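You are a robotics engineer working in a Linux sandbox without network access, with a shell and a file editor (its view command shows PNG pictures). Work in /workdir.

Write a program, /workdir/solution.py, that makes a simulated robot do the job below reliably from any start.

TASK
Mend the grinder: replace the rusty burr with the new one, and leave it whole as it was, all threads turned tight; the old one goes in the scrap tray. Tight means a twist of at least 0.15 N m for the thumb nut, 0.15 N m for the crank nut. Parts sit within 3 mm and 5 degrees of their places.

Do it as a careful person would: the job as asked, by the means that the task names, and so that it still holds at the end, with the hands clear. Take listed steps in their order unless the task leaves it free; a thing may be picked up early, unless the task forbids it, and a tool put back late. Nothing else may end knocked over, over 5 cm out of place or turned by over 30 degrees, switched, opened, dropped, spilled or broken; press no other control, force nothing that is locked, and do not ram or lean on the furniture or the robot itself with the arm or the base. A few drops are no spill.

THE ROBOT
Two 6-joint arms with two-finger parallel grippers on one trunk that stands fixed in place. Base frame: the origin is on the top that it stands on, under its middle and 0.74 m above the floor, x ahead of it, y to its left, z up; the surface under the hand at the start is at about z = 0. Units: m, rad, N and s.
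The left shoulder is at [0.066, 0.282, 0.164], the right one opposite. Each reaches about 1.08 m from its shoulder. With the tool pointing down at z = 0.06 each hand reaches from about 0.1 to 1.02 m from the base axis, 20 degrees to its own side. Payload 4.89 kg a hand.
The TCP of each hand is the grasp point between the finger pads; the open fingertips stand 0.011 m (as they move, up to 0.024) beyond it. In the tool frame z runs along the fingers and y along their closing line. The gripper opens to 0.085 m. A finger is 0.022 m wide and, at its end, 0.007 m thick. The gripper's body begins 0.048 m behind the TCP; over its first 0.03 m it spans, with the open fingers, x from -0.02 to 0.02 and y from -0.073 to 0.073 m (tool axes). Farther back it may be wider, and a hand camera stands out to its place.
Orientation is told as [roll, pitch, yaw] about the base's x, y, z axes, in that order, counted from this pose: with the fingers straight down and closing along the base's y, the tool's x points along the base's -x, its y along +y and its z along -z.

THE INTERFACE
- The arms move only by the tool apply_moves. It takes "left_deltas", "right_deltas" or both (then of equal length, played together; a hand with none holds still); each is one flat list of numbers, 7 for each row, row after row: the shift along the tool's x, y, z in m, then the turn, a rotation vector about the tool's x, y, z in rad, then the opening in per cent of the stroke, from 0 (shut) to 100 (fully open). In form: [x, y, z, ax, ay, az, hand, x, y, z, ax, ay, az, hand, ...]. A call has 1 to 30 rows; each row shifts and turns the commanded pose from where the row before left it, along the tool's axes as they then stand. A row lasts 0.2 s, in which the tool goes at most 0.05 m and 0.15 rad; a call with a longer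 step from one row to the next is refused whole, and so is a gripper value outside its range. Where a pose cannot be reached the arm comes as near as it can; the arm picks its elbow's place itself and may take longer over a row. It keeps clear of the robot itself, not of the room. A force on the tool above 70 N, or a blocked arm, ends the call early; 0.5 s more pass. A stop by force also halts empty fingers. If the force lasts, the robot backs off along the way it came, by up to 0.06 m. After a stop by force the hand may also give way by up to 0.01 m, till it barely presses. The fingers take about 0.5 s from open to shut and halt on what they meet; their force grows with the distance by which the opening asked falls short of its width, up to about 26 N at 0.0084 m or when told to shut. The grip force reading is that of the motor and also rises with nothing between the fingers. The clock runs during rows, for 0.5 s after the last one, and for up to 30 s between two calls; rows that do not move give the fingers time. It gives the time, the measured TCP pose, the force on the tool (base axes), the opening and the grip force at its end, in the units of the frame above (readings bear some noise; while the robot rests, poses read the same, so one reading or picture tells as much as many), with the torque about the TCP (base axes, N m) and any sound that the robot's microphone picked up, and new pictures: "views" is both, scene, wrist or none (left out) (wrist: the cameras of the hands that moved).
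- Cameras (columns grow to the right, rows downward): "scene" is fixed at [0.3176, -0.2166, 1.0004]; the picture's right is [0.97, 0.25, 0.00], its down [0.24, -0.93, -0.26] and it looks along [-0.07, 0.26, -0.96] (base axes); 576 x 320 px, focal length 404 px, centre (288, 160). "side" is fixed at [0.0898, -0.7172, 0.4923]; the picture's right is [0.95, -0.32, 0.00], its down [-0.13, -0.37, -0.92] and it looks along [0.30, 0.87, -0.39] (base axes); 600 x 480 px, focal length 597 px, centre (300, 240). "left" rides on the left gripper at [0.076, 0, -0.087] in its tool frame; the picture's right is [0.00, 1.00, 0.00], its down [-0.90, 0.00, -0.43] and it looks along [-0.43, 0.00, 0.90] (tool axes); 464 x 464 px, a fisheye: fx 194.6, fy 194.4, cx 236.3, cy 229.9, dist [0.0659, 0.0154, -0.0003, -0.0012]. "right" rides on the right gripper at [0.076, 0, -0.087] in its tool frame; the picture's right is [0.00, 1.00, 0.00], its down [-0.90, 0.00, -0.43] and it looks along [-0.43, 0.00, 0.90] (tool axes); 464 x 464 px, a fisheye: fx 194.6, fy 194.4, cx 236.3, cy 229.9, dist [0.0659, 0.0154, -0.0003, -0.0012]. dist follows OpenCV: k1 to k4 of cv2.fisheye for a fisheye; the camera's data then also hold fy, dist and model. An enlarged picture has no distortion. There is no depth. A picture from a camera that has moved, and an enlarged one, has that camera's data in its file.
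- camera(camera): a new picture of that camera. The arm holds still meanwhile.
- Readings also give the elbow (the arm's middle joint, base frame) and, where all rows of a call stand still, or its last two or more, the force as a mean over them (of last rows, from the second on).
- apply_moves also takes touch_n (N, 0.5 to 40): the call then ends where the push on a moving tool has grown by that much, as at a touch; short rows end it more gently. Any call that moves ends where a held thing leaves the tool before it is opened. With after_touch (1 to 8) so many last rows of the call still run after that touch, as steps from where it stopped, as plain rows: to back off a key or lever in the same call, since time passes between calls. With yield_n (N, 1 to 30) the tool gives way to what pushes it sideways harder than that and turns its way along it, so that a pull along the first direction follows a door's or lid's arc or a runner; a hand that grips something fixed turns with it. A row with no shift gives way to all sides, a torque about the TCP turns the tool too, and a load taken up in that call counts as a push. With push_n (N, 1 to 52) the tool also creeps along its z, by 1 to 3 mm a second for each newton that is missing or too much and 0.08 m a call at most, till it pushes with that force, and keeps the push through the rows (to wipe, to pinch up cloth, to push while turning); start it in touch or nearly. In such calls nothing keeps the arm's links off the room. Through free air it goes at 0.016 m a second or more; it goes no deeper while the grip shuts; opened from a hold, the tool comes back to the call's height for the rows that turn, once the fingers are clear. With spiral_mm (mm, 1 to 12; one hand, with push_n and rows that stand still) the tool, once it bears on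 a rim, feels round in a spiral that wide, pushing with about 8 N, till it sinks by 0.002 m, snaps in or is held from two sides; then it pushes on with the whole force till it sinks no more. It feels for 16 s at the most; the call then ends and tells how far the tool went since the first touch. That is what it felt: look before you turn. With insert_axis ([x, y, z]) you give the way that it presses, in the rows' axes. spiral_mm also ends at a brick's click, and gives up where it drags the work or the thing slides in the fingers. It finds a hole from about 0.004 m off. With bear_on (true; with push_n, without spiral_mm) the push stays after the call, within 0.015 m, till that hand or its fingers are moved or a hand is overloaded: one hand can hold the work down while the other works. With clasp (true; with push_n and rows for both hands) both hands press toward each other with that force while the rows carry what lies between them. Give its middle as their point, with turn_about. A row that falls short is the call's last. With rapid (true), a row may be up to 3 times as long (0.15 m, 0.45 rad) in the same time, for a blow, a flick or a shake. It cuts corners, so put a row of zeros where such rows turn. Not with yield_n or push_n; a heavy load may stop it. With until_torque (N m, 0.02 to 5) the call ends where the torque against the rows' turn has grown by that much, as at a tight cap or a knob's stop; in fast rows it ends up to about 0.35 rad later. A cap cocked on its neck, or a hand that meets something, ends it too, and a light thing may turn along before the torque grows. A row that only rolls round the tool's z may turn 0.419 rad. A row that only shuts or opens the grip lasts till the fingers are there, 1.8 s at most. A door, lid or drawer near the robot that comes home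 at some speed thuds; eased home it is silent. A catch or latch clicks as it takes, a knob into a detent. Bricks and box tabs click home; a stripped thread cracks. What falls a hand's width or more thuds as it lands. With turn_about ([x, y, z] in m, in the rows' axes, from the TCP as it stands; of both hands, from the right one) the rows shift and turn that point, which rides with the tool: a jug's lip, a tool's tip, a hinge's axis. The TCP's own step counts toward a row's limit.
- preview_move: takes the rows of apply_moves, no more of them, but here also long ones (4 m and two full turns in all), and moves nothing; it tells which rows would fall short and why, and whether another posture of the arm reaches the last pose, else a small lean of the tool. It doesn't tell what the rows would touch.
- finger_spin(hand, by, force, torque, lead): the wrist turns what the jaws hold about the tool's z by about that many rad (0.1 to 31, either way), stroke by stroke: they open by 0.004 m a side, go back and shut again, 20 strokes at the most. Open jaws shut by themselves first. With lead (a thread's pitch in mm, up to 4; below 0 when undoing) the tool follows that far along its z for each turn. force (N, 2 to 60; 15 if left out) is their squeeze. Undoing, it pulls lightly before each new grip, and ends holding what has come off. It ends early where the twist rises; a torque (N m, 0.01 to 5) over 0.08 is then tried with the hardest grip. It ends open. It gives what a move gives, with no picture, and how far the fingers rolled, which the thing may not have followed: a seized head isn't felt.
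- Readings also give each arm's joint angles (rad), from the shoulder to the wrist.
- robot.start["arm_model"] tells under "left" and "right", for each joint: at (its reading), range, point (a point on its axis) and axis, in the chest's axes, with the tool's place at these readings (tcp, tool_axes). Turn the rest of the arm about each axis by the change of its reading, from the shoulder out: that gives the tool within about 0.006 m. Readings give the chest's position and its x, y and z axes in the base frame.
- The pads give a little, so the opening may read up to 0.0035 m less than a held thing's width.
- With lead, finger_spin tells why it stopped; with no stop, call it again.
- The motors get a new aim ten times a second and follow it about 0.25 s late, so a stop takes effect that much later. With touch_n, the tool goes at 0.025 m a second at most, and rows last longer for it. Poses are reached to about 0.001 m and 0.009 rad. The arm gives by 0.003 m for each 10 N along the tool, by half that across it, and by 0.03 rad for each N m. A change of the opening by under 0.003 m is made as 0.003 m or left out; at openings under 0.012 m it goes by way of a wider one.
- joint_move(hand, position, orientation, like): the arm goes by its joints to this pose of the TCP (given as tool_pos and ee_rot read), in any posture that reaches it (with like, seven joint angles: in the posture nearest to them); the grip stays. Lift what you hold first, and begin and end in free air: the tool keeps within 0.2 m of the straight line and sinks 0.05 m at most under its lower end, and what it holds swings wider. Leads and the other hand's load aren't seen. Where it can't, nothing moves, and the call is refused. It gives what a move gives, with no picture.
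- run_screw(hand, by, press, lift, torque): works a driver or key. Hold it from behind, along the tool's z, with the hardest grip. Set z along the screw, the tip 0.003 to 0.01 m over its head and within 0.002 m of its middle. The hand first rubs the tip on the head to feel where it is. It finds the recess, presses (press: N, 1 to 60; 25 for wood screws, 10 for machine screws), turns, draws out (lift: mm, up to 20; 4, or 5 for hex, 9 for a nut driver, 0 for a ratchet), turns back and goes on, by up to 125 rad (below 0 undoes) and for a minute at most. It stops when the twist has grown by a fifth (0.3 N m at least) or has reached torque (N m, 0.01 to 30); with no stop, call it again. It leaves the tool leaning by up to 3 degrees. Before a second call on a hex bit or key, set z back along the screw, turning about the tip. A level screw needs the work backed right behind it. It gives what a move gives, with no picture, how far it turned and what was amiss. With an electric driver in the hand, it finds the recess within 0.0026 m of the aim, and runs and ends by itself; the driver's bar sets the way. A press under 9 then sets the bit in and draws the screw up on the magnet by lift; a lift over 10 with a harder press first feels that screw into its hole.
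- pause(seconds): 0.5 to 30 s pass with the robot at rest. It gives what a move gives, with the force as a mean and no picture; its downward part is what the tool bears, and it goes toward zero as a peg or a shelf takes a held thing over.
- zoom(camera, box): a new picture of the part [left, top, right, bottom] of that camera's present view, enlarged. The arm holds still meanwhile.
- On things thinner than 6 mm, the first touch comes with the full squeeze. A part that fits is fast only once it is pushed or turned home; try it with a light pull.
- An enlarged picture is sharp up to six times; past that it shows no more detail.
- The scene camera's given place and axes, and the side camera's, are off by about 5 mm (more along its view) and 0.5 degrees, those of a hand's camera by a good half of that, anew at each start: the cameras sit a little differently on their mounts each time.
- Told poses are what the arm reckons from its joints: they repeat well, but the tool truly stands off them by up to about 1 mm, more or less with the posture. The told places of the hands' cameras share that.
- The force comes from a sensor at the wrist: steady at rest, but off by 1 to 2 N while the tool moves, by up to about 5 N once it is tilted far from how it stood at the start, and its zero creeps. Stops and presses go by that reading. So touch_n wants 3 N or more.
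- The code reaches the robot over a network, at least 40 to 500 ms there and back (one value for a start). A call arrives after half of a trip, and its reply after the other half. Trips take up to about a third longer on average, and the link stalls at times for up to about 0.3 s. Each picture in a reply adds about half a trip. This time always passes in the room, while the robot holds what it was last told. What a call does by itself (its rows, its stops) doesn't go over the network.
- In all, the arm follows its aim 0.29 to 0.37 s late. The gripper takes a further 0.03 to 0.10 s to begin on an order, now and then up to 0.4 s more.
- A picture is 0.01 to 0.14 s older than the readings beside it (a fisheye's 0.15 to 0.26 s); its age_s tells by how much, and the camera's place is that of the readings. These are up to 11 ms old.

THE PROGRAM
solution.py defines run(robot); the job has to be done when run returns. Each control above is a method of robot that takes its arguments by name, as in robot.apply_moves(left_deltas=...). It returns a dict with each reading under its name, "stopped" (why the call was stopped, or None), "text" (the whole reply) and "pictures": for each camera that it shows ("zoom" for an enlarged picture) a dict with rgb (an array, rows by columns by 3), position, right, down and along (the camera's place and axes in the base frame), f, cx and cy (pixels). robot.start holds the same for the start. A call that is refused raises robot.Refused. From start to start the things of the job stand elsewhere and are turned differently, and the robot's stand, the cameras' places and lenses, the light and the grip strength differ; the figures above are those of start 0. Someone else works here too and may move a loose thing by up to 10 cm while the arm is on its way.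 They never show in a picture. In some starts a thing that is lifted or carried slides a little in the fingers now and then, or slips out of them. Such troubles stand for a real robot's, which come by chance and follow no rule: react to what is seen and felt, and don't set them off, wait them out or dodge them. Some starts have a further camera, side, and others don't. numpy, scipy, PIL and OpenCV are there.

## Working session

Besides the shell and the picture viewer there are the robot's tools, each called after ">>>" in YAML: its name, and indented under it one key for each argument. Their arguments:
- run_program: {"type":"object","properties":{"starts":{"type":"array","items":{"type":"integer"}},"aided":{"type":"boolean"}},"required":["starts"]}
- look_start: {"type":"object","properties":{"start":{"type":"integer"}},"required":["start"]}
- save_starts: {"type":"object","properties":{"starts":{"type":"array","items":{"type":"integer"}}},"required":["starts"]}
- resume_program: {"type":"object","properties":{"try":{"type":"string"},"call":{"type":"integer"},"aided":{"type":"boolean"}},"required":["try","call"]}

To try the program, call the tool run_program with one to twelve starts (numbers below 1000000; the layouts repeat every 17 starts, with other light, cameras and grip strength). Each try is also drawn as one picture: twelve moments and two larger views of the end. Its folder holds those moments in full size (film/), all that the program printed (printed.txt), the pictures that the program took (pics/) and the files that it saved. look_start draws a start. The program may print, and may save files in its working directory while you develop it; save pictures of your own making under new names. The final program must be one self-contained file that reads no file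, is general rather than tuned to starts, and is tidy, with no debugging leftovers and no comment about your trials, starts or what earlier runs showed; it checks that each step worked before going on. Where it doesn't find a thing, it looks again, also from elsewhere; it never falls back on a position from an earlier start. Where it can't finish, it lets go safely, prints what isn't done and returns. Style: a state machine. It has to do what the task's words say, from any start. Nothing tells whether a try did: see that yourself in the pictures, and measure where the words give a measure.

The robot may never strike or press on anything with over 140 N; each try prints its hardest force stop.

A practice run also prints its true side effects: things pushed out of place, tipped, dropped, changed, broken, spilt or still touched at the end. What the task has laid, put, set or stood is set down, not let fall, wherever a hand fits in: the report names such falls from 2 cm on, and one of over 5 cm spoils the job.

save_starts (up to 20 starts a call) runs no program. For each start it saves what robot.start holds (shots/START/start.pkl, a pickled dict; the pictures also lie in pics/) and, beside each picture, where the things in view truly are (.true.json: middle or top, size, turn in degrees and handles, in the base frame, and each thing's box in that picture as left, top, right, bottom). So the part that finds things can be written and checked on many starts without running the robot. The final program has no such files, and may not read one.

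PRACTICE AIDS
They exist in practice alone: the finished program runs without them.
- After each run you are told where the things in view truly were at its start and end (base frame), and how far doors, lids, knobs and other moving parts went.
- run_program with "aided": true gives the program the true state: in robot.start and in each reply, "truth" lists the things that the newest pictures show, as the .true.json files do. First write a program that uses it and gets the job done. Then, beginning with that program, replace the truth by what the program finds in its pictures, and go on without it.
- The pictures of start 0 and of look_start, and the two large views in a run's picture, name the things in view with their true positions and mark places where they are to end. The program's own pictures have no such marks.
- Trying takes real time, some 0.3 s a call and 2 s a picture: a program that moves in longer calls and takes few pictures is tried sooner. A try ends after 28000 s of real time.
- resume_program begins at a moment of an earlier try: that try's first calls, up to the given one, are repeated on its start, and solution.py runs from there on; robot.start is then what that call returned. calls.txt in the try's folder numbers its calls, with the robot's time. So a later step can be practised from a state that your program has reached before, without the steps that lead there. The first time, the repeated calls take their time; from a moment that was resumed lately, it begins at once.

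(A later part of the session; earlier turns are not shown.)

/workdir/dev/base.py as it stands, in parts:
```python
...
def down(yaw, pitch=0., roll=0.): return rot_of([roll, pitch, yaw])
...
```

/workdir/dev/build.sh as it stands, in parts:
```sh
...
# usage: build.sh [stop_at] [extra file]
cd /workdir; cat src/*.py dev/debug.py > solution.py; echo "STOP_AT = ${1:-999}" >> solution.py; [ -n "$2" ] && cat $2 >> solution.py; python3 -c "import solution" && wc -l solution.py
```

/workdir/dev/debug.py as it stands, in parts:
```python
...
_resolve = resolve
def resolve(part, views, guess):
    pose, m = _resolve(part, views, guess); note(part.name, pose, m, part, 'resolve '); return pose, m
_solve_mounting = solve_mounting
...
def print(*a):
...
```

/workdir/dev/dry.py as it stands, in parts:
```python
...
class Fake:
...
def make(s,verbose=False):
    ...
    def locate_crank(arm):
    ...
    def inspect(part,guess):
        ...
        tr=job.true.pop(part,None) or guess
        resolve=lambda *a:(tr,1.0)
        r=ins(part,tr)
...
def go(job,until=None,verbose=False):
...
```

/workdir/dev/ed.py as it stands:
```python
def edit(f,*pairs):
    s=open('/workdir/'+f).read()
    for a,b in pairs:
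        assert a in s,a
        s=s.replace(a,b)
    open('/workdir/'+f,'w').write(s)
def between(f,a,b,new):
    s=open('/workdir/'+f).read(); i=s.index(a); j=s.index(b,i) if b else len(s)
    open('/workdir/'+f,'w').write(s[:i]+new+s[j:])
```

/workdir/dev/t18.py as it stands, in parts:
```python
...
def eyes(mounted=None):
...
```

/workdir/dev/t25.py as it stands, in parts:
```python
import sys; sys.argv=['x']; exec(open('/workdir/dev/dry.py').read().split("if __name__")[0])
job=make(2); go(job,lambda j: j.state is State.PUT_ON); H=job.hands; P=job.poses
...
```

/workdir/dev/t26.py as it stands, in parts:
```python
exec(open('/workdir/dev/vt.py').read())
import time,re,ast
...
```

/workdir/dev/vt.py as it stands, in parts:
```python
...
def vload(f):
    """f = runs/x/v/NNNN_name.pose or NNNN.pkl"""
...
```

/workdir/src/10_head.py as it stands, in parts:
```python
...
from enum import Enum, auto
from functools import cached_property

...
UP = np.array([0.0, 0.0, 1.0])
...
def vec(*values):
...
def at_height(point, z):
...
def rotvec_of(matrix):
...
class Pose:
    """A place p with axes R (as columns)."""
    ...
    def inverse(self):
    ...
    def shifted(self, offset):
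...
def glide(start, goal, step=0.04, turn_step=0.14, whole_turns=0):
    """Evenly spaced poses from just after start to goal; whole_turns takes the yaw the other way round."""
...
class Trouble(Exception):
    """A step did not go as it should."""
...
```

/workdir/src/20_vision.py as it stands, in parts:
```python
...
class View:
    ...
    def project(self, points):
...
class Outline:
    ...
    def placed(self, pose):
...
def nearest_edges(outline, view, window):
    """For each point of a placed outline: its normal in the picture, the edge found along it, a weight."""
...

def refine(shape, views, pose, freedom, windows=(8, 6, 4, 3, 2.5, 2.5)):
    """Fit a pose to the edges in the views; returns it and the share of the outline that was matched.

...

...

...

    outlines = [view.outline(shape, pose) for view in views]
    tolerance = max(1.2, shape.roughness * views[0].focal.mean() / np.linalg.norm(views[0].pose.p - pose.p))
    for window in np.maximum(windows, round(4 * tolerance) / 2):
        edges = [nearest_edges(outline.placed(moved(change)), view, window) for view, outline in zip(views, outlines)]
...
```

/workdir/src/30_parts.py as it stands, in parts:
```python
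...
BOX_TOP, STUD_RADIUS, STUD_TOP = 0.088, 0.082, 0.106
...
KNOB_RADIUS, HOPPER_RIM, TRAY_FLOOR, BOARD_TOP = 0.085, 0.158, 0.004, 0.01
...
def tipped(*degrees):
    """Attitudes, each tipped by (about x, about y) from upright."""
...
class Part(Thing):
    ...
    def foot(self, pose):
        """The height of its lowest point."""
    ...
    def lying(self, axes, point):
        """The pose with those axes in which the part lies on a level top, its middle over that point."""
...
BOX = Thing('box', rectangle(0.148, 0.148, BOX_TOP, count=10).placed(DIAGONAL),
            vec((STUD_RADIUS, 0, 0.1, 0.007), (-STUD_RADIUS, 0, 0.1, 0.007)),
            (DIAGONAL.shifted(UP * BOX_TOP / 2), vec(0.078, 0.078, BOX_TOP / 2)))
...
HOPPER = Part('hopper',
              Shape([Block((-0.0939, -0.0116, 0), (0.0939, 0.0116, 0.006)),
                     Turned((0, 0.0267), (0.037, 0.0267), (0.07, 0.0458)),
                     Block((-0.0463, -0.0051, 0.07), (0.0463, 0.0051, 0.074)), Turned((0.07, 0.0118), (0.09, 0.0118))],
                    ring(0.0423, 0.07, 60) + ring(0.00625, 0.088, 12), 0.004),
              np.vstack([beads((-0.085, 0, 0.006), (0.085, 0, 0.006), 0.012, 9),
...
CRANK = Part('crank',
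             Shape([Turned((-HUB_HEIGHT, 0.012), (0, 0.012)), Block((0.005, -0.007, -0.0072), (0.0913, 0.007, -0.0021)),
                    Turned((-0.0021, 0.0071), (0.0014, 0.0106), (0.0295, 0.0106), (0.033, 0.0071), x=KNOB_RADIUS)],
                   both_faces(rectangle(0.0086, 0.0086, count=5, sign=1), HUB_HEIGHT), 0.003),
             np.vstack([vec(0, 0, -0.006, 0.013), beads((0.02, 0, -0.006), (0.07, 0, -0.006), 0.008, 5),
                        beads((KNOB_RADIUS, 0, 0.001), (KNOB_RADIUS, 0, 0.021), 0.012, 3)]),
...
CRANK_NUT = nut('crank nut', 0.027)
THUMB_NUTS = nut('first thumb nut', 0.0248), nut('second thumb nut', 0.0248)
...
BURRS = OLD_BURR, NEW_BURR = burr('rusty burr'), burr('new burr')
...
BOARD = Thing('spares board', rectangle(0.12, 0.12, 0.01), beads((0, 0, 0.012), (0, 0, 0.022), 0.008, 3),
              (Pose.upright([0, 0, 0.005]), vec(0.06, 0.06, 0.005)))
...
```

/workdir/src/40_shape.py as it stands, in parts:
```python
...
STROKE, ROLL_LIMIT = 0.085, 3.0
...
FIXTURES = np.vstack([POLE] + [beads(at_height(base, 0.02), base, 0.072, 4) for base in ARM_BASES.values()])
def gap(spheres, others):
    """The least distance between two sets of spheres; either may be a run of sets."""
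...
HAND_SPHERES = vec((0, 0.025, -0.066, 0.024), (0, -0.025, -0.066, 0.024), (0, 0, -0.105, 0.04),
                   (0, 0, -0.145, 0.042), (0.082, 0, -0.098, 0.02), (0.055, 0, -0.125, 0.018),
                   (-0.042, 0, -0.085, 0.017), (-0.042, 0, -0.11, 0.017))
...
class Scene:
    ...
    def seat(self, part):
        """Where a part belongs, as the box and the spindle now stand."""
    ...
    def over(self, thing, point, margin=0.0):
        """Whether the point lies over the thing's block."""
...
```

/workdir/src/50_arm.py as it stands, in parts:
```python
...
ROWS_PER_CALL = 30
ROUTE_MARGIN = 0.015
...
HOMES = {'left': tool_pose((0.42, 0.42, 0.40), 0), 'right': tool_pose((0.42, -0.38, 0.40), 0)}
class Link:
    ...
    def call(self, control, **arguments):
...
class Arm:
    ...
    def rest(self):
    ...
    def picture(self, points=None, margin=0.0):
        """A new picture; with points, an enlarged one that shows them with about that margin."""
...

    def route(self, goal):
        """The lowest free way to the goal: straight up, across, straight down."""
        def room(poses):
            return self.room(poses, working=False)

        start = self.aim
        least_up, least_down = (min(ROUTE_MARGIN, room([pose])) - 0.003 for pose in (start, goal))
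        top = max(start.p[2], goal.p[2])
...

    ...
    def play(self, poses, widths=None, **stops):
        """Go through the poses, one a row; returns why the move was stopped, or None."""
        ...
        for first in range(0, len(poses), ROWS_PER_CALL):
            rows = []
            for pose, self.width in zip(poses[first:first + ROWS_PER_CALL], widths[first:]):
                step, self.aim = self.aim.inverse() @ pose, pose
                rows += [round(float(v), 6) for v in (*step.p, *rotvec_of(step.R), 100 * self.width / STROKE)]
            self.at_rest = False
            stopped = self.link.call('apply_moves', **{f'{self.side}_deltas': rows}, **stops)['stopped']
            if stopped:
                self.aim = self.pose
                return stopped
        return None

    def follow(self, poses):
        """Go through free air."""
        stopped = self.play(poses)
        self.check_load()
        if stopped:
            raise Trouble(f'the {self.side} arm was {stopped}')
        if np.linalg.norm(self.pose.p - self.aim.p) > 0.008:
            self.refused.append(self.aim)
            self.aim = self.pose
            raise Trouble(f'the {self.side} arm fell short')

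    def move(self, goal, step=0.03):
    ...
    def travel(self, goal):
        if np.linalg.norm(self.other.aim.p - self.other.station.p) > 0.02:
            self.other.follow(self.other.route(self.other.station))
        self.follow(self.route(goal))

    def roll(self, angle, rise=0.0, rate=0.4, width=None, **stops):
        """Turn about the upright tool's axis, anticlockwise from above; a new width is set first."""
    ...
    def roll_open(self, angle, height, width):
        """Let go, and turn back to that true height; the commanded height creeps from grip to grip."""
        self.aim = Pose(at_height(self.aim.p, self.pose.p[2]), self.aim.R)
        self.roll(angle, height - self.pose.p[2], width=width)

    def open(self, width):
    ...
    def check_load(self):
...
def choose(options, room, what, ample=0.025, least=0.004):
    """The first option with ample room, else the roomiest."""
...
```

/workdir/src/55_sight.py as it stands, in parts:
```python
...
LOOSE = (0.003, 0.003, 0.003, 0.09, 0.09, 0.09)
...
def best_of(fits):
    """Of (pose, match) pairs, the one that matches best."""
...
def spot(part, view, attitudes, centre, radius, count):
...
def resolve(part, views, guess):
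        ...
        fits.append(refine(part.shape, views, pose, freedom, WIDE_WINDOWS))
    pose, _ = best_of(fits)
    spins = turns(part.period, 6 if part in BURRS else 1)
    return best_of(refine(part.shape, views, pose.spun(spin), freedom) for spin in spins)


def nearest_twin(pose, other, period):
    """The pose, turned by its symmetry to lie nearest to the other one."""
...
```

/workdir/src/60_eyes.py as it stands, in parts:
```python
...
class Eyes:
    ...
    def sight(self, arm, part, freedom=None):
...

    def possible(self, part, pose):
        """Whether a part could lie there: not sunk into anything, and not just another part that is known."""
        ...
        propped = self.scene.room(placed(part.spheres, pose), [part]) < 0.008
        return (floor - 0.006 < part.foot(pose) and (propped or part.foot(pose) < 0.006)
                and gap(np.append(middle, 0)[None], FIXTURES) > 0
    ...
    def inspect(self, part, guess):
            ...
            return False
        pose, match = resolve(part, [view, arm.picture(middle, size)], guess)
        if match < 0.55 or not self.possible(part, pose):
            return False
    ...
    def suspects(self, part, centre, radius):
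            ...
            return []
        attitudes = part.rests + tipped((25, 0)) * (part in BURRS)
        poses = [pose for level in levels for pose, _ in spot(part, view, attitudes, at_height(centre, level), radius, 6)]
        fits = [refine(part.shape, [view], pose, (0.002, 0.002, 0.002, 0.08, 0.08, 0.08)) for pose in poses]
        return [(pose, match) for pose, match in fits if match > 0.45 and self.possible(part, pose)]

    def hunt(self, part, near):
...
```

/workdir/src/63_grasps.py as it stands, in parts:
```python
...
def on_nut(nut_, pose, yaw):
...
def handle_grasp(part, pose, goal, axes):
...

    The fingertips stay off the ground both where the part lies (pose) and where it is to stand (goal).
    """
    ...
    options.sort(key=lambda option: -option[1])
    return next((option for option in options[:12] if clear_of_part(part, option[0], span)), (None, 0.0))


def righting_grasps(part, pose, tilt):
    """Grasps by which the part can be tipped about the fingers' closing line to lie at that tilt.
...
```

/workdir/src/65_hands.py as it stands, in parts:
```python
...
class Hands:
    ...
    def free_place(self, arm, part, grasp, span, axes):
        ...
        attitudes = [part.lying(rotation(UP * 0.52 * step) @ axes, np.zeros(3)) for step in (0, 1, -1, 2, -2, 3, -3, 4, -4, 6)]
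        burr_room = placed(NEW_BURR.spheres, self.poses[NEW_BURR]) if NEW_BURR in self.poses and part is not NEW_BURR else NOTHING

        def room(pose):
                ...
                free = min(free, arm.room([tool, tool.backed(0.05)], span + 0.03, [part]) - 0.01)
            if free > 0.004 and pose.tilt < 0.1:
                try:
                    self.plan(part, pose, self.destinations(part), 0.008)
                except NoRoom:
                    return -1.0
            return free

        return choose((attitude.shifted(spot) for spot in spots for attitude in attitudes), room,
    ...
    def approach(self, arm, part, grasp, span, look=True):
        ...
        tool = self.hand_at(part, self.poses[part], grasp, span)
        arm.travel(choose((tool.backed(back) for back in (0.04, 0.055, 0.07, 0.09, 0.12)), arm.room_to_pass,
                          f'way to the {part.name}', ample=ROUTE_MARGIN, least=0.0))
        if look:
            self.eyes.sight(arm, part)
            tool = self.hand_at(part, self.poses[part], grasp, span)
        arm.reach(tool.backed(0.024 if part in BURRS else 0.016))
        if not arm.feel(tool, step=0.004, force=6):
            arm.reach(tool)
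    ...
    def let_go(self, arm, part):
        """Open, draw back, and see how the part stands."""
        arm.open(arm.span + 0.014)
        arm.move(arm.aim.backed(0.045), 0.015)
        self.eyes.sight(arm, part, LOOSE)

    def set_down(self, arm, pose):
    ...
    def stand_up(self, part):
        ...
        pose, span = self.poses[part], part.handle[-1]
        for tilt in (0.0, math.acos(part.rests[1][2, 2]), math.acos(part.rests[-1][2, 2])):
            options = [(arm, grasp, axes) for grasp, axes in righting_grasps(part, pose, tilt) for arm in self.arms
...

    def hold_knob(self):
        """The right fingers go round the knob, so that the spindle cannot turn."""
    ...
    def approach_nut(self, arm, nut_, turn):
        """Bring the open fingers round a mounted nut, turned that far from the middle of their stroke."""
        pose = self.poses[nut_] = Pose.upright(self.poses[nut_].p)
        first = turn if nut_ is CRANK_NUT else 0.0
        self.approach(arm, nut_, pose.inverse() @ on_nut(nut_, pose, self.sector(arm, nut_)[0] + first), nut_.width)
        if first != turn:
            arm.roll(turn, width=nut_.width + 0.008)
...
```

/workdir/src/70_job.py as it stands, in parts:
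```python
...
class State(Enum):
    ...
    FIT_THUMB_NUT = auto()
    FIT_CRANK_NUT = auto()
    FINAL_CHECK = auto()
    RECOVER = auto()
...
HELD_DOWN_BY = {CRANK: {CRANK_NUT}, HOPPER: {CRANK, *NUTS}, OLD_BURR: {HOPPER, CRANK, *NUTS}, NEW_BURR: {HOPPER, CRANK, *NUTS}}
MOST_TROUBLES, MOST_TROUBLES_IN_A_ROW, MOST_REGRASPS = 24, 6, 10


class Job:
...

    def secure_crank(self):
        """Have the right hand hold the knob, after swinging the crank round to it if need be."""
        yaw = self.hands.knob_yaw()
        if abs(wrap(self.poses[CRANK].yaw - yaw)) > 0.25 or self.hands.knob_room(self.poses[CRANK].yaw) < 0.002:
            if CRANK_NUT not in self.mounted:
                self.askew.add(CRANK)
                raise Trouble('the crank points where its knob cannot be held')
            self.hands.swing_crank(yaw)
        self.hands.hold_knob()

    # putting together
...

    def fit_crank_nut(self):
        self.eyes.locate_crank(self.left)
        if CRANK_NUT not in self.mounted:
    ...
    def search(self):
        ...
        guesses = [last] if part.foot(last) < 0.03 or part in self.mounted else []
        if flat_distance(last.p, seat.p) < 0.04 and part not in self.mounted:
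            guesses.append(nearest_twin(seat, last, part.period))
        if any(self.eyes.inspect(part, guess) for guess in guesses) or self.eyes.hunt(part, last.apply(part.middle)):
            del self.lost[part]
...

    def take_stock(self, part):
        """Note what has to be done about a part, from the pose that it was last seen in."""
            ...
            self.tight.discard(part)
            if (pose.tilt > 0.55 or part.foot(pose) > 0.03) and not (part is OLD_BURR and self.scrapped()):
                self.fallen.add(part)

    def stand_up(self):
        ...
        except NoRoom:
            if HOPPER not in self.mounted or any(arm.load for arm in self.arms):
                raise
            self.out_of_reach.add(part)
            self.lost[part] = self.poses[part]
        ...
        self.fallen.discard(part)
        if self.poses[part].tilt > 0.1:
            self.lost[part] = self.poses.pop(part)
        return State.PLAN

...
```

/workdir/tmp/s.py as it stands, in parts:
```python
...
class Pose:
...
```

```bash
cd /workdir; grep -E "^63[1-4] " runs/021_start10/trace.txt | sed 's/F\[[^]]*\] T\[[^]]*\]//g' | cut -c1-260; grep -E "^\[63[0-4] " runs/021_start10/log.txt | cut -c1-200; f=$(grep -l "robot's body" runs/021*/log.txt | head -1); n=$(grep -m1 "robot's body" $f | sed 's/\[\([0-9]*\) .*/\1/');  grep -E "^($((n-1))|$n|$((n+1))|$((n+2))|$((n+3))) " ${f%log.txt}trace.txt | sed 's/F\[[^]]*\] T\[[^]]*\]//g' | cut -c1-360; grep -A4 -m1 "robot's body" $f | cut -c1-120; sed -n 1,153p src/10_head.py | grep -n "def glide" -A22
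```

```text
631 apply_moves {'right_deltas': 30} t=1175.5 l [0.4183, 0.4205, 0.4009] [0.003, 0.0, 0.005]  w0.0853 q-0.377 | r [0.4192, -0.3808, 0.3665] [0.0, 0.0, 0.002]  w0.0853 q-0.272 []
632 apply_moves {'right_deltas': 1} t=1176.4 l [0.4183, 0.4205, 0.401] [0.003, 0.0, 0.005]  w0.0853 q-0.377 | r [0.4191, -0.3806, 0.3977] [0.0, -0.002, 0.002]  w0.0853 q-0.272 []
633 apply_moves {'left_deltas': 5} t=1178.1 l [0.4183, 0.4205, 0.401] [0.002, 0.0, 0.005]  w0.0853 q-0.377 | r [0.419, -0.3805, 0.3975] [0.0, 0.0, 0.002]  w0.0853 q-0.272 []
634 apply_moves {'right_deltas': 5} t=1179.8 l [0.4183, 0.4205, 0.401] [0.002, 0.0, 0.005]  w0.0853 q-0.377 | r [0.419, -0.3805, 0.3974] [0.0, 0.0, 0.002]  w0.0853 q-0.272 []
[630 1169s]    STOP/SOUND  ['right hand out of reach, approached as far as the arm can: row 1 (row 1: the arm would meet the other arm; short by 0.02 m and 0.0 rad)']
[630 1169s] PRINT SEARCH: the right arm fell short
[630 1169s] ===== 13 GIVE_UP new burr
[634 1180s] PRINT Not done: the rusty burr is not in the scrap tray; the new burr is not fitted; the first thumb nut is not fitted; the second thumb nut is not fitted; the crank nut is not fitted
148 zoom {'camera': 'left', 'box': [168, 76, 301, 209]} t=0.0  ['2.71 times; it has an f, cx and cy of its own']
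149 apply_moves {'left_deltas': 22} t=257.2 l [0.1047, 0.3416, 0.2573] [0.003, 0.448, -0.679]  w0.0853 q-0.55 | r [0.4202, -0.3794, 0.3998] [-0.002, 0.002, -0.004]  w0.0853 q-0.262 ["left hand out of reach, approached as far as the arm can: row 21 (row 21: the arm would meet the robot's body; short by 0.011 m and 0.0 rad)"]
150 apply_moves {'left_deltas': 12, 'touch_n': 12} t=260.3 l [0.1249, 0.3261, 0.3116] [0.003, 0.447, -0.679]  w0.0853 q-0.469 | r [0.4202, -0.3794, 0.3998] [-0.002, 0.002, -0.004]  w0.0853 q-0.262 []
151 apply_moves {'left_deltas': 16} t=264.3 l [0.2844, -0.0207, 0.2926] [0.002, 0.0, -2.245]  w0.0853 q-1.419 | r [0.4202, -0.3795, 0.3998] [-0.002, 0.002, -0.004]  w0.0853 q-0.262 []
152 pause {'seconds': 0.5} t=265.4 l [0.2844, -0.0207, 0.2925] [0.002, 0.0, -2.245]  w0.0853 q-1.419 | r [0.4202, -0.3794, 0.3998] [-0.002, 0.002, -0.004]  w0.0853 q-0.262 []
[149 257s]    STOP/SOUND  ["left hand out of reach, approached as far as the arm can: row 21 (row 21: the arm would meet
[149 257s] PRINT SEARCH: the left arm fell short
[149 257s] ===== 3 RECOVER new burr
[153 265s] box m=0.74 [329.1  38.4   0.2] yaw 133.9 tilt 0.0 d=[-0.3  0.1  0.2] | T [0.329, 0.037, 0.053] -91.0 0
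[153 265s] ===== 4 SEARCH new burr
136:def glide(start, goal, step=0.04, turn_step=0.14, whole_turns=0):
137-    """Evenly spaced poses from just after start to goal; whole_turns takes the yaw the other way round."""
138-    yaw = wrap(tool_yaw(goal) - tool_yaw(start)) + whole_turns * TURN
139-    lean = rotvec_of(rotation(-UP * yaw) @ goal.R @ start.R.T)
140-    shift = goal.p - start.p
141-    count = max(1, math.ceil(np.linalg.norm(shift) / step - 1e-6),
142-                math.ceil(math.hypot(abs(yaw) + abs(lean[2]), np.linalg.norm(lean[:2])) / turn_step))
143-    shares = np.arange(1, count + 1)[:, None] / count
144-    axes = rotation(shares * UP * yaw) @ rotation(shares * lean) @ start.R
145-    return [Pose(start.p + share * shift, R) for share, R in zip(shares, axes)]
146-
147-
148-class Trouble(Exception):
149-    """A step did not go as it should."""
150-
151-
152-class NoRoom(Trouble):
153-    """No way was found that keeps clear of everything."""
```

```bash
cd /workdir; python3 - <<'E'
exec(open('dev/ed.py').read())
edit('src/50_arm.py',
("""            rows = []
            for pose, self.width in zip(poses[first:first + ROWS_PER_CALL], widths[first:]):
                step, self.aim = self.aim.inverse() @ pose, pose
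                rows += [round(float(v), 6) for v in (*step.p, *rotvec_of(step.R), 100 * self.width / STROKE)]
            self.at_rest = False
            stopped = self.link.call('apply_moves', **{f'{self.side}_deltas': rows}, **stops)['stopped']
            if stopped:
                self.aim = self.pose
                return stopped
""","""            rows, aim = [], self.aim
            for pose, width in zip(poses[first:first + ROWS_PER_CALL], widths[first:]):
                step, aim = aim.inverse() @ pose, pose
                rows += [round(float(v), 6) for v in (*step.p, *rotvec_of(step.R), 100 * width / STROKE)]
            stopped = self.link.call('apply_moves', **{f'{self.side}_deltas': rows}, **stops)['stopped']
            self.aim, self.width, self.at_rest = self.pose if stopped else aim, width, False
            if stopped:
                return stopped
"""),
("""        \"\"\"Go through free air.\"\"\"
        stopped = self.play(poses)
        self.check_load()
        if stopped:
            raise Trouble(f'the {self.side} arm was {stopped}')
        if np.linalg.norm(self.pose.p - self.aim.p) > 0.008:
            self.refused.append(self.aim)
            self.aim = self.pose
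            raise Trouble(f'the {self.side} arm fell short')
""","""        \"\"\"Go through free air; if the arm does not get there, try the rest of the way once more.\"\"\"
        goal = poses[-1]
        for _ in range(2):
            stopped = self.play(poses)
            self.check_load()
            if stopped:
                raise Trouble(f'the {self.side} arm was {stopped}')
            if math.dist(self.pose.p, goal.p) < 0.008:
                return
            self.rest()
            self.aim = self.pose
            poses = glide(self.aim, goal, 0.02)
        self.refused.append(goal)
        raise Trouble(f'the {self.side} arm fell short')
"""),
("""        if np.linalg.norm(self.other.aim.p - self.other.station.p) > 0.02:
            self.other.follow(self.other.route(self.other.station))
        self.follow(self.route(goal))
""","""        \"\"\"Send the other arm to its station, and go there; by way of home if there is no direct way.\"\"\"
        moves = [(self.other, self.other.station)] * (math.dist(self.other.aim.p, self.other.station.p) > 0.02)
        for arm, end in moves + [(self, goal)]:
            if arm.at_rest and np.linalg.norm(rotvec_of(arm.aim.R.T @ arm.pose.R)) > 0.01:
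                arm.aim = arm.pose
            try:
                way = arm.route(arm.aim, end)
            except NoRoom:
                way = arm.route(arm.aim, HOMES[arm.side]) + arm.route(HOMES[arm.side], end)
            arm.follow(way)
"""),
("""    def route(self, goal):
        \"\"\"The lowest free way to the goal: straight up, across, straight down.\"\"\"
        def room(poses):
            return self.room(poses, working=False)

        start = self.aim
""","""    def route(self, start, goal):
        \"\"\"The lowest free way to the goal: straight up, across, straight down.\"\"\"
        def room(poses):
            return self.room(poses, working=False)

"""),
("""        self.aim = Pose(at_height(self.aim.p, self.pose.p[2]), self.aim.R)
        self.roll(angle, height - self.pose.p[2], width=width)
""","""        self.aim, rise = Pose(at_height(self.aim.p, self.pose.p[2]), self.aim.R), height - self.pose.p[2]
        if abs(rise) > 0.0008:
            self.play([self.aim, self.aim.shifted(UP * rise)], [width, width])
            rise = 0.0
        self.roll(angle, rise, width=width)
"""))
edit('src/20_vision.py',
("""    tolerance = max(1.2, shape.roughness * views[0].focal.mean() / np.linalg.norm(views[0].pose.p - pose.p))
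""","""    tolerance = edge_tolerance(shape, views[0], pose)
"""),
("""def refine(shape, views,""","""def edge_tolerance(shape, view, pose):
    \"\"\"By how many pixels a seen edge may miss the shape's.\"\"\"
    return max(1.2, shape.roughness * view.focal.mean() / math.dist(view.pose.p, pose.p))


def all_round_match(shape, view, pose):
    \"\"\"The matched share of the edges that run in the worst matched direction; a seam or a rim alone scores low.\"\"\"
    outline, tolerance = view.outline(shape, pose).placed(pose), edge_tolerance(shape, view, pose)
    normals, found, weights = nearest_edges(outline, view, max(2.5, round(4 * tolerance) / 2))
    weights = weights * (np.abs(((view.project(outline.points) - found) * normals).sum(1)) < tolerance)
    matched = np.linalg.pinv(normals.T @ normals) @ (normals.T * weights) @ normals
    return float(np.linalg.eigvals(matched).real.min())


def refine(shape, views,"""))
edit('src/55_sight.py',
("""def resolve(part, views, guess):
    \"\"\"The pose of a part that lies anyhow near the guess, from two close views: (pose, match).\"\"\"""",
"""def resolve(part, views, guess, possible):
    \"\"\"The pose of a part that lies anyhow near the guess, from two close views: (pose, match).

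    Poses that pass the test possible come first.
    \"\"\""""),
("""    pose, _ = best_of(fits)
    spins""","""    pose, _ = max(fits, key=lambda found: found[1] + 0.2 * possible(found[0]))
    spins"""))
edit('src/60_eyes.py',
("""        return (floor - 0.006 < part.foot(pose) and (propped or part.foot(pose) < 0.006)""","""        return (floor - 0.003 - slack < part.foot(pose) and (propped or part.foot(pose) < 0.003 + slack)"""),
("""    def possible(self, part, pose):""","""    def possible(self, part, pose, slack=0.0):"""),
("""resolve(part, [view, arm.picture(middle, size)], guess)
        if match < 0.55 or not self.possible(part, pose):""","""resolve(part, [view, arm.picture(middle, size)], guess, partial(self.possible, part))
        if match < 0.55 or not self.possible(part, pose, 0.001):"""),
("""        attitudes = part.rests + tipped((25, 0)) * (part in BURRS)
        poses = [pose for level in levels for pose, _ in spot(part, view, attitudes, at_height(centre, level), radius, 6)]
        fits = [refine(part.shape, [view], pose, (0.002, 0.002, 0.002, 0.08, 0.08, 0.08)) for pose in poses]
        return [(pose, match) for pose, match in fits if match > 0.45 and self.possible(part, pose)]
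""","""        attitudes = part.rests + tipped((25, 0)) * (part not in (CRANK, HOPPER))
        poses = [refine(part.shape, [view], pose, (0.002, 0.002, 0.002, 0.08, 0.08, 0.08))[0] for level in levels
                 for pose, _ in spot(part, view, attitudes, at_height(centre, level), radius, 6)]
        fits = [(pose, all_round_match(part.shape, view, pose)) for pose in poses]
        return [(pose, match) for pose, match in fits if match > 0.42 and self.possible(part, pose, 0.004)]
"""))
edit('src/10_head.py',("import cached_property","import cached_property, partial"))
edit('dev/debug.py',("""def resolve(part, views, guess):
    pose, m = _resolve(part, views, guess);""","""def resolve(part, views, guess, possible):
    pose, m = _resolve(part, views, guess, possible);"""))
E
cat > dev/t27.py <<'E'
exec(open('/workdir/dev/vt.py').read())
src=open('src/55_sight.py').read(); a=src.index('def resolve'); b=src.index('def nearest_twin')
exec(src[a:b].replace("    pose, _ = max(fits","    print('   ',sorted({(round(m,2),int(round(math.degrees(p.tilt)/30)*30),round(part.foot(p)*1000),len(views[0].outline(part.shape,p).points)) for p,m in fits},reverse=True)[:5])\n    pose, _ = max(fits"))
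N=THUMB_NUTS[0]
for f,k,p,c,t in (('18',1140,CRANK_NUT,(.329,.101,0),180),('18',1157,CRANK_NUT,(.329,.101,0),180),('12',628,N,(.115,-.066,0),180),('12',670,N,(.123,-.1,0),180),('6',1088,CRANK_NUT,(.471,.128,0),0),('6',1150,CRANK_NUT,(.471,.128,0),0),('2',682,N,(.21,.183,0),0),('12',715,N,(.125,-.15,0),90)):
    fs=sorted(glob.glob(f'runs/023_start{f}/v/????.pkl')); i=fs.index(f'runs/023_start{f}/v/{k:04d}.pkl'); vs=[vload(x) for x in fs[i-1:i+1]]
    print(f,k,t); resolve(p,vs,p.lying(np.eye(3),vec(*c)),lambda q:True)
E
OMP_NUM_THREADS=1 python3 dev/t27.py
```

```text
18 1140 180
    [(0.71, 0, -5, 97), (0.7, 180, 0, 129), (0.67, 180, 0, 130), (0.67, 0, -5, 104), (0.61, 0, -5, 97)]
18 1157 180
    [(0.67, 180, 0, 130), (0.66, 180, 0, 129), (0.62, 0, -5, 97), (0.57, 0, -5, 97), (0.49, 30, -7, 127)]
12 628 180
    [(0.76, 180, 0, 124), (0.76, 0, -5, 91), (0.7, 0, -5, 91), (0.69, 180, 0, 124), (0.37, 150, -9, 160)]
12 670 180
    [(0.77, 180, 0, 123), (0.74, 0, -4, 97), (0.72, 0, -4, 91), (0.71, 180, 0, 123), (0.4, 30, -10, 119)]
6 1088 0
    [(0.78, 0, 0, 97), (0.74, 0, 0, 97), (0.72, 0, 0, 97), (0.56, 180, 5, 129), (0.55, 180, 5, 130)]Traceback (most recent call last):
  File "/workdir/dev/t27.py", line 6, in <module>
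    fs=sorted(glob.glob(f'runs/023_start{f}/v/????.pkl')); i=fs.index(f'runs/023_start{f}/v/{k:04d}.pkl'); vs=[vload(x) for x in fs[i-1:i+1]]
                                                             ~~~~~~~~^^^^^^^^^^^^^^^^^^^^^^^^^^^^^^^^^^^^
ValueError: 'runs/023_start6/v/1150.pkl' is not in list
```

```bash
cd /workdir; python3 - <<'E'
exec(open('dev/ed.py').read())
edit('src/55_sight.py',
("""    pose, _ = max(fits, key=lambda found: found[1] + 0.2 * possible(found[0]))
""","""
    def merit(found):
        edges = len(views[0].outline(part.shape, found[0]).points)
        return (found[1] + 0.2 * possible(found[0])) * edges ** 0.25

    pose, _ = max(fits, key=merit)
"""),("Poses that pass the test possible come first.","Poses that pass the test possible come first, and of like matches the one that explains more edges."))
edit('src/63_grasps.py',
("""    The fingertips stay off the ground both where""","""    The hand stays off the ground both where"""),
("""    return next((option for option in options[:12] if clear_of_part(part, option[0], span)), (None, 0.0))
""","""    for grasp, cover in options[:12]:
        body = min((placed(HAND_SPHERES, place @ grasp) @ vec(0, 0, 1, -1)).min() for place in (pose, goal))
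        if body > 0.003 and clear_of_part(part, grasp, span):
            return grasp, cover
    return None, 0.0
"""),
("""def righting_grasps(part, pose, tilt):""","""def resting_tilts(part):
    return 0.0, math.acos(part.rests[1][2, 2]), math.acos(part.rests[-1][2, 2])


def onward_grasps(part, axes):
    \"\"\"The best grasps by which a part that lies with those axes is brought nearer to standing.\"\"\"
    pose = part.lying(axes, np.zeros(3))
    ways = (righting_grasps(part, pose, tilt) for tilt in resting_tilts(part) if tilt < pose.tilt - 0.3)
    return [grasp for grasp, _ in next(filter(None, ways), [])[:8]]


def righting_grasps(part, pose, tilt):"""))
edit('src/65_hands.py',
("""        burr_room = placed""","""        onward = onward_grasps(part, axes)
        burr_room = placed"""),
("""            if free > 0.004 and pose.tilt < 0.1:
                try:
                    self.plan(part, pose, self.destinations(part), 0.008)
                except NoRoom:
                    return -1.0
            return free
""","""            if free > 0.004 and onward:
                rolled = [pose.shifted(pose.R @ vec(0, 0, 0) + 0.012 * side * np.cross(UP, pose.axis)) for side in (1, -1)]
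                return min(free, max(min(self.pick_room(taker, part, place, way, part.handle[-1]) for place in rolled)
                                     for way in onward for taker in self.arms))
            if free > 0.004:
                try:
                    self.plan(part, pose, self.destinations(part), 0.008)
                except NoRoom:
                    return -1.0
            return free
""".replace("pose.R @ vec(0, 0, 0) + ","")),
("""        for tilt in (0.0, math.acos(part.rests[1][2, 2]), math.acos(part.rests[-1][2, 2])):""","""        for tilt in resting_tilts(part):"""),
("""        \"\"\"Open, draw back, and see how the part stands.\"\"\"
        arm.open(arm.span + 0.014)
        arm.move(arm.aim.backed(0.045), 0.015)
        self.eyes.sight(arm, part, LOOSE)
""","""        \"\"\"Open, draw back, and see how the part stands; one that lies on its side may roll, and is looked for later.\"\"\"
        arm.open(arm.span + 0.014)
        arm.move(arm.aim.backed(0.045), 0.015)
        if self.poses[part].tilt < 0.7:
            self.eyes.sight(arm, part, LOOSE)
"""),
("""        arm.travel(choose((tool.backed(back) for back in (0.04, 0.055, 0.07, 0.09, 0.12)), arm.room_to_pass,
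                          f'way to the {part.name}', ample=ROUTE_MARGIN, least=0.0))
""","""        try:
            arm.travel(choose((tool.backed(back) for back in (0.04, 0.055, 0.07, 0.09, 0.12)), arm.room_to_pass,
                              f'way to the {part.name}', ample=ROUTE_MARGIN, least=0.0))
        except NoRoom:
            arm.refused += [tool] * (part not in self.scene.mounted)
            raise
"""),
("""        pose = self.poses[nut_] = Pose.upright(self.poses[nut_].p)
        first = turn if nut_ is CRANK_NUT else 0.0
        self.approach(arm, nut_, pose.inverse() @ on_nut(nut_, pose, self.sector(arm, nut_)[0] + first), nut_.width)
""","""        cocked = self.poses[nut_].tilt > 0.1
        pose = self.poses[nut_] = Pose.upright(self.poses[nut_].apply(nut_.middle) - nut_.middle)
        first = turn if nut_ is CRANK_NUT else 0.0
        grasp = pose.inverse() @ on_nut(nut_, pose, self.sector(arm, nut_)[0] + first)
        self.approach(arm, nut_, grasp, nut_.width, look=not cocked)
"""))
edit('src/70_job.py',
("MOST_TROUBLES, MOST_TROUBLES_IN_A_ROW, MOST_REGRASPS = 24, 6, 10","MOST_TROUBLES, MOST_TROUBLES_A_PART, MOST_REGRASPS = 36, 10, 20"),
("MOST_TROUBLES_IN_A_ROW\n","MOST_TROUBLES_A_PART\n"),
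("""    def secure_crank(self):
        \"\"\"Have the right hand hold the knob, after swinging the crank round to it if need be.\"\"\"
        yaw = self.hands.knob_yaw()
        if abs(wrap(self.poses[CRANK].yaw - yaw)) > 0.25 or self.hands.knob_room(self.poses[CRANK].yaw) < 0.002:
            if CRANK_NUT not in self.mounted:
                self.askew.add(CRANK)
                raise Trouble('the crank points where its knob cannot be held')
            self.hands.swing_crank(yaw)
        self.hands.hold_knob()
""","""    def secure_crank(self):
        \"\"\"Have the right hand hold the knob, after swinging the crank round to it if need be.\"\"\"
        for _ in range(10):
            if self.hands.knob_room(self.poses[CRANK].yaw) > 0.002 and self.hands.knob_faces_hand():
                return self.hands.hold_knob()
            self.hands.swing_crank(self.hands.knob_yaw())
        raise Trouble('the crank points where its knob cannot be held')
"""),
("""        if CRANK_NUT not in self.mounted:
            self.prepare()
        self.secure_crank()
""","""        if CRANK_NUT not in self.mounted:
            self.hands.let_go(self.bring_nut(), CRANK_NUT)
            return State.PLAN
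        self.secure_crank()
"""),
("""        if flat_distance(last.p, seat.p) < 0.04 and part not in self.mounted:
            guesses.append(nearest_twin(seat, last, part.period))
""","""        if flat_distance(last.p, seat.p) < 0.14 and part not in self.mounted and self.seat_in_view(part):
            guesses.append(nearest_twin(seat, last, part.period))
"""),
("""    def take_stock(self, part):""","""    def seat_in_view(self, part):
        return not self.mounted & (HELD_DOWN_BY.get(part, set()) | set(BURRS) & {OLD_BURR, NEW_BURR} * (part in BURRS))

    def take_stock(self, part):""".replace("""not self.mounted & (HELD_DOWN_BY.get(part, set()) | set(BURRS) & {OLD_BURR, NEW_BURR} * (part in BURRS))""","""part not in BURRS or not self.mounted & {HOPPER, *BURRS}""")),
("""            if (pose.tilt > 0.55 or part.foot(pose) > 0.03) and not (part is OLD_BURR and self.scrapped()):
""","""            ground = BOARD_TOP if self.scene.over(BOARD, pose.apply(part.middle), 0.01) else 0.0
            if (pose.tilt > 0.55 or part.foot(pose) > ground + 0.004) and not (part is OLD_BURR and self.scrapped()):
"""),
("""            if HOPPER not in self.mounted or any(arm.load for arm in self.arms):
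                raise
""","""            on_grinder = self.scene.over(BOX, self.poses[part].apply(part.middle), 0.01)
            if not (on_grinder and HOPPER in self.mounted) or any(arm.load for arm in self.arms):
                raise
"""),
("""        if self.poses[part].tilt > 0.1:
            self.lost[part] = self.poses.pop(part)
""","""        self.lost[part] = self.poses.pop(part)
"""))
edit('src/65_hands.py',
("""    def hold_knob(self):""","""    def knob_faces_hand(self):
        return abs(wrap(self.poses[CRANK].yaw - self.knob_yaw())) < 0.25

    def hold_knob(self):"""))
edit('dev/dry.py',("resolve=lambda *a:(tr,1.0)","resolve=lambda *a:(tr,1.0)"))
E
grep -n "def swing_crank" -A16 src/65_hands.py | head -3; OMP_NUM_THREADS=1 python3 dev/dry.py 0,8 2>&1 | cut -c1-200
```

```text
261:    def swing_crank(self, yaw):
262-        """Turn the crank to point that way, by its nut and only the way that tightens it."""
263-        angle = (self.poses[CRANK].yaw - yaw) % TURN
start 0
The grinder is mended.
  calls 923 rows 4120 troubles 0 7s [('l', 'f', np.float64(0.47)), ('r', 'f', np.float64(1.24)), ('l', 's', np.float64(1.24))]
start 8
The grinder is mended.
  calls 1456 rows 4268 troubles 0 11s [('l', 'f', np.float64(1.24)), ('l', 's', np.float64(0.31)), ('r', 's', np.float64(0.31))]
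```

```bash
cd /workdir; python3 - <<'E'
exec(open('dev/ed.py').read())
edit('src/70_job.py',
("""            if self.hands.knob_room(self.poses[CRANK].yaw) > 0.002 and self.hands.knob_faces_hand():
""","""            if self.hands.knob_in_reach():
"""),
("""        if CRANK_NUT not in self.mounted:
            self.hands.let_go(self.bring_nut(), CRANK_NUT)
            return State.PLAN
        self.secure_crank()
        self.hands.screw_tight(self.bring_nut(), CRANK_NUT)
        state = self.check_seat(self.left)
        self.hands.free_knob()
        return state
""","""        self.secure_crank()
        self.hands.screw_tight(self.bring_nut(), CRANK_NUT)
        state = self.check_seat(self.left)
        self.hands.free_knob()
        return state
"""),
("""    def fit_crank_nut(self):
""","""    def start_crank_nut(self):
        self.eyes.locate_crank(self.left)
        if self.hands.knob_in_reach():
            self.hands.let_go(self.bring_nut(), CRANK_NUT)
        else:
            self.askew.add(CRANK)
        return State.PLAN

    def fit_crank_nut(self):
        if CRANK_NUT not in self.mounted:
            return State.START_CRANK_NUT
"""),
("    FIT_CRANK_NUT = auto()\n","    START_CRANK_NUT = auto()\n    FIT_CRANK_NUT = auto()\n"))
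edit('src/65_hands.py',
("""    def knob_faces_hand(self):
        return abs(wrap(self.poses[CRANK].yaw - self.knob_yaw())) < 0.25
""","""    def knob_in_reach(self):
        yaw = self.poses[CRANK].yaw
        return abs(wrap(yaw - self.knob_yaw())) < 0.25 and self.knob_room(yaw) > 0.002
"""))
E
cat > dev/mc.py <<'E'
"""Monte Carlo of drops in the dry run: usage mc.py seed count [part]"""
import sys; A=sys.argv; sys.argv=['x']; exec(open('/workdir/dev/dry.py').read().split("if __name__")[0])
import io,contextlib
PARTS=[CRANK_NUT,CRANK,THUMB_NUTS[0],THUMB_NUTS[1],HOPPER,OLD_BURR,NEW_BURR]
def trial(seed,verbose=False):
    rng=np.random.default_rng(seed); s=int(rng.integers(17)); part=PARTS[rng.integers(7)] if len(A)<4 or A[3]=='v' else PARTS[int(A[3])]; nth=0 if part in BURRS else int(rng.integers(2))
    job=make(s); st=dict(n=0,info=None); sd,ins=job.hands.set_down,job.hands.insert; rb=job.link.robot
    def drop(arm,to):
        if arm.load is not part: return
        st['n']+=1
        if st['n']!=nth+1: return
        mid=job.poses[part].p+(to.p-job.poses[part].p)*rng.random()**2
        for _ in range(200):
            xy=at_height(mid+rng.normal(0,.06,3),0); k=rng.integers(len(part.rests)); onbox=job.scene.over(BOX,xy,-.02)
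            pose=part.lying(rotation(UP*rng.uniform(0,TURN))@part.rests[k],at_height(xy,BOX_TOP*onbox))
            pts=pose.apply(part.shape.points)[::3]; pts=np.column_stack([pts,np.zeros(len(pts))])
            if job.scene.room(pts,[part])>-.0005 and gap(pts,FIXTURES)>-.01: break
        job.true[part]=pose; st['info']='%s nth %d at %s tilt %.0f'%(part.name,nth,pose.apply(part.middle).round(3),math.degrees(pose.tilt)); arm.load=None
        raise Trouble('dropped')
    job.hands.set_down=lambda arm,pose:(drop(arm,pose),sd(arm,pose))[1]
    job.hands.insert=lambda arm,seat,e:(drop(arm,seat),ins(arm,seat,e))[1]
    out=io.StringIO(); t=time.time()
    with contextlib.redirect_stdout(sys.stdout if verbose else out):
        try: go(job,verbose=verbose)
        except Exception: print(traceback.format_exc())
    L=out.getvalue().split('\n'); ok='The grinder is mended.' in L
    print(seed,'L%d'%s,'OK ' if ok else 'BAD',st['info'],'regrasps',job.regrasps,'troubles',len(job.troubles),'%.0fs'%(time.time()-t),'' if ok and len(job.troubles)<2 else list(dict.fromkeys(l[:70] for l in L[1:] if l and 'Not done' not in l))[:3] if 'Traceback' not in out.getvalue() else L[-6:],flush=True)
for seed in range(int(A[1]),int(A[1])+int(A[2])): trial(seed,A[-1]=='v')
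E
export OMP_NUM_THREADS=1; timeout 550 python3 dev/mc.py 0 30 > tmp/o0 2>&1 & timeout 550 python3 dev/mc.py 100 30 > tmp/o1 2>&1; wait; cat tmp/o0 tmp/o1 | wc -l; cat tmp/o0 tmp/o1 | grep -v "troubles 1 " | cut -c1-280;  cat tmp/o0 tmp/o1 | grep -o "regrasps [0-9]*" | sort | uniq -c
```

```text
31
105 L4 OK  hopper nth 1 at [ 0.37  -0.088  0.045] tilt 150 regrasps 5 troubles 4 14s ['STAND_UP: the left arm finds no free way', 'The grinder is mended.']
109 L9 BAD second thumb nut nth 0 at [0.157 0.255 0.007] tilt 180 regrasps 9 troubles 10 19s ['STAND_UP: there is no way to take up the second thumb nut']
118 L6 BAD new burr nth 0 at [0.357 0.182 0.015] tilt 106 regrasps 9 troubles 10 6s ['STAND_UP: there is no way to take up the new burr']
119 L7 OK  new burr nth 0 at [0.324 0.112 0.103] tilt 180 regrasps 3 troubles 2 9s ['STAND_UP: the right arm finds no free way', 'The grinder is mended.']
127 L8 OK  crank nut nth 1 at [0.238 0.149 0.007] tilt 0 regrasps 1 troubles 2 11s ['START_CRANK_NUT: there is no way to grip the crank nut', 'The grinder is mended.']
128 L12 BAD hopper nth 1 at [0.419 0.004 0.045] tilt 150 regrasps 9 troubles 10 9s ['STAND_UP: there is no way to take up the hopper']
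129 L9 OK  first thumb nut nth 0 at [0.192 0.034 0.007] tilt 0 regrasps 1 troubles 2 8s ['FIT_THUMB_NUT: there is no way to grip the first thumb nut', 'The grinder is mended.']
     10 regrasps 0
      7 regrasps 1
      9 regrasps 2
      1 regrasps 3
      1 regrasps 5
      3 regrasps 9
```

```bash
cd /workdir; wc -l tmp/o0 tmp/o1; tail -2 tmp/o0 | cut -c1-200; awk '{print $NF}' tmp/o1 | grep s$ | sort -n | tail -3; export OMP_NUM_THREADS=1; (timeout -s INT 60 python3 dev/mc.py 1 1 v 2>&1 | tail -30 | cut -c1-160)
```

```text
   1 tmp/o0
  30 tmp/o1
  31 total
0 L14 OK  hopper nth 1 at [0.156 0.143 0.045] tilt 0 regrasps 0 troubles 1 6s 
9s
9s
11s
  File "/workdir/src/65_hands.py", line 113, in free_place
    return choose((attitude.shifted(spot) for spot in spots for attitude in attitudes), room,
                  f'free place for the {part.name}', ample=0.018)
  File "/workdir/src/50_arm.py", line 292, in choose
    clearance = room(option)
  File "/workdir/src/65_hands.py", line 108, in room
    self.plan(part, pose, self.destinations(part), 0.008)
    ~~~~~~~~~^^^^^^^^^^^^^^^^^^^^^^^^^^^^^^^^^^^^^^^^^^^^
  File "/workdir/src/65_hands.py", line 85, in plan
    return choose(options, room, f'way to grip the {part.name}', ample)
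  File "/workdir/src/50_arm.py", line 292, in choose
    clearance = room(option)
  File "/workdir/src/65_hands.py", line 78, in room
    taking = self.pick_room(arm, part, pose, grasp, part.width)
  File "/workdir/src/65_hands.py", line 53, in pick_room
    return arm.room([tool, tool.backed(0.04), tool.shifted(UP * 0.03)], span + FINGER_PLAY, [part])
           ~~~~~~~~^^^^^^^^^^^^^^^^^^^^^^^^^^^^^^^^^^^^^^^^^^^^^^^^^^^^^^^^^^^^^^^^^^^^^^^^^^^^^^^^
  File "/workdir/src/50_arm.py", line 92, in room
    posture = Posture(self.side, poses)
  File "/workdir/src/40_shape.py", line 76, in __init__
    self.slack = float(np.min([ROLL_LIMIT - np.abs(self.roll), 2.8 - elbow, elbow - 0.3, lift + 1.5, 1.8 - lift,
                       ~~~~~~^^^^^^^^^^^^^^^^^^^^^^^^^^^^^^^^^^^^^^^^^^^^^^^^^^^^^^^^^^^^^^^^^^^^^^^^^^^^^^^^^^^
                               nod + 1.0, 4.6 - nod, 2.8 - np.abs(self.azimuth), square - 0.4,
                               ^^^^^^^^^^^^^^^^^^^^^^^^^^^^^^^^^^^^^^^^^^^^^^^^^^^^^^^^^^^^^^^
                               10 * (np.hypot(x, y) - WRIST_OFFSET - 0.03)]))
                               ^^^^^^^^^^^^^^^^^^^^^^^^^^^^^^^^^^^^^^^^^^^^^
    def _min_dispatcher(a, axis=None, out=None, keepdims=None, initial=None,
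    
KeyboardInterrupt
```

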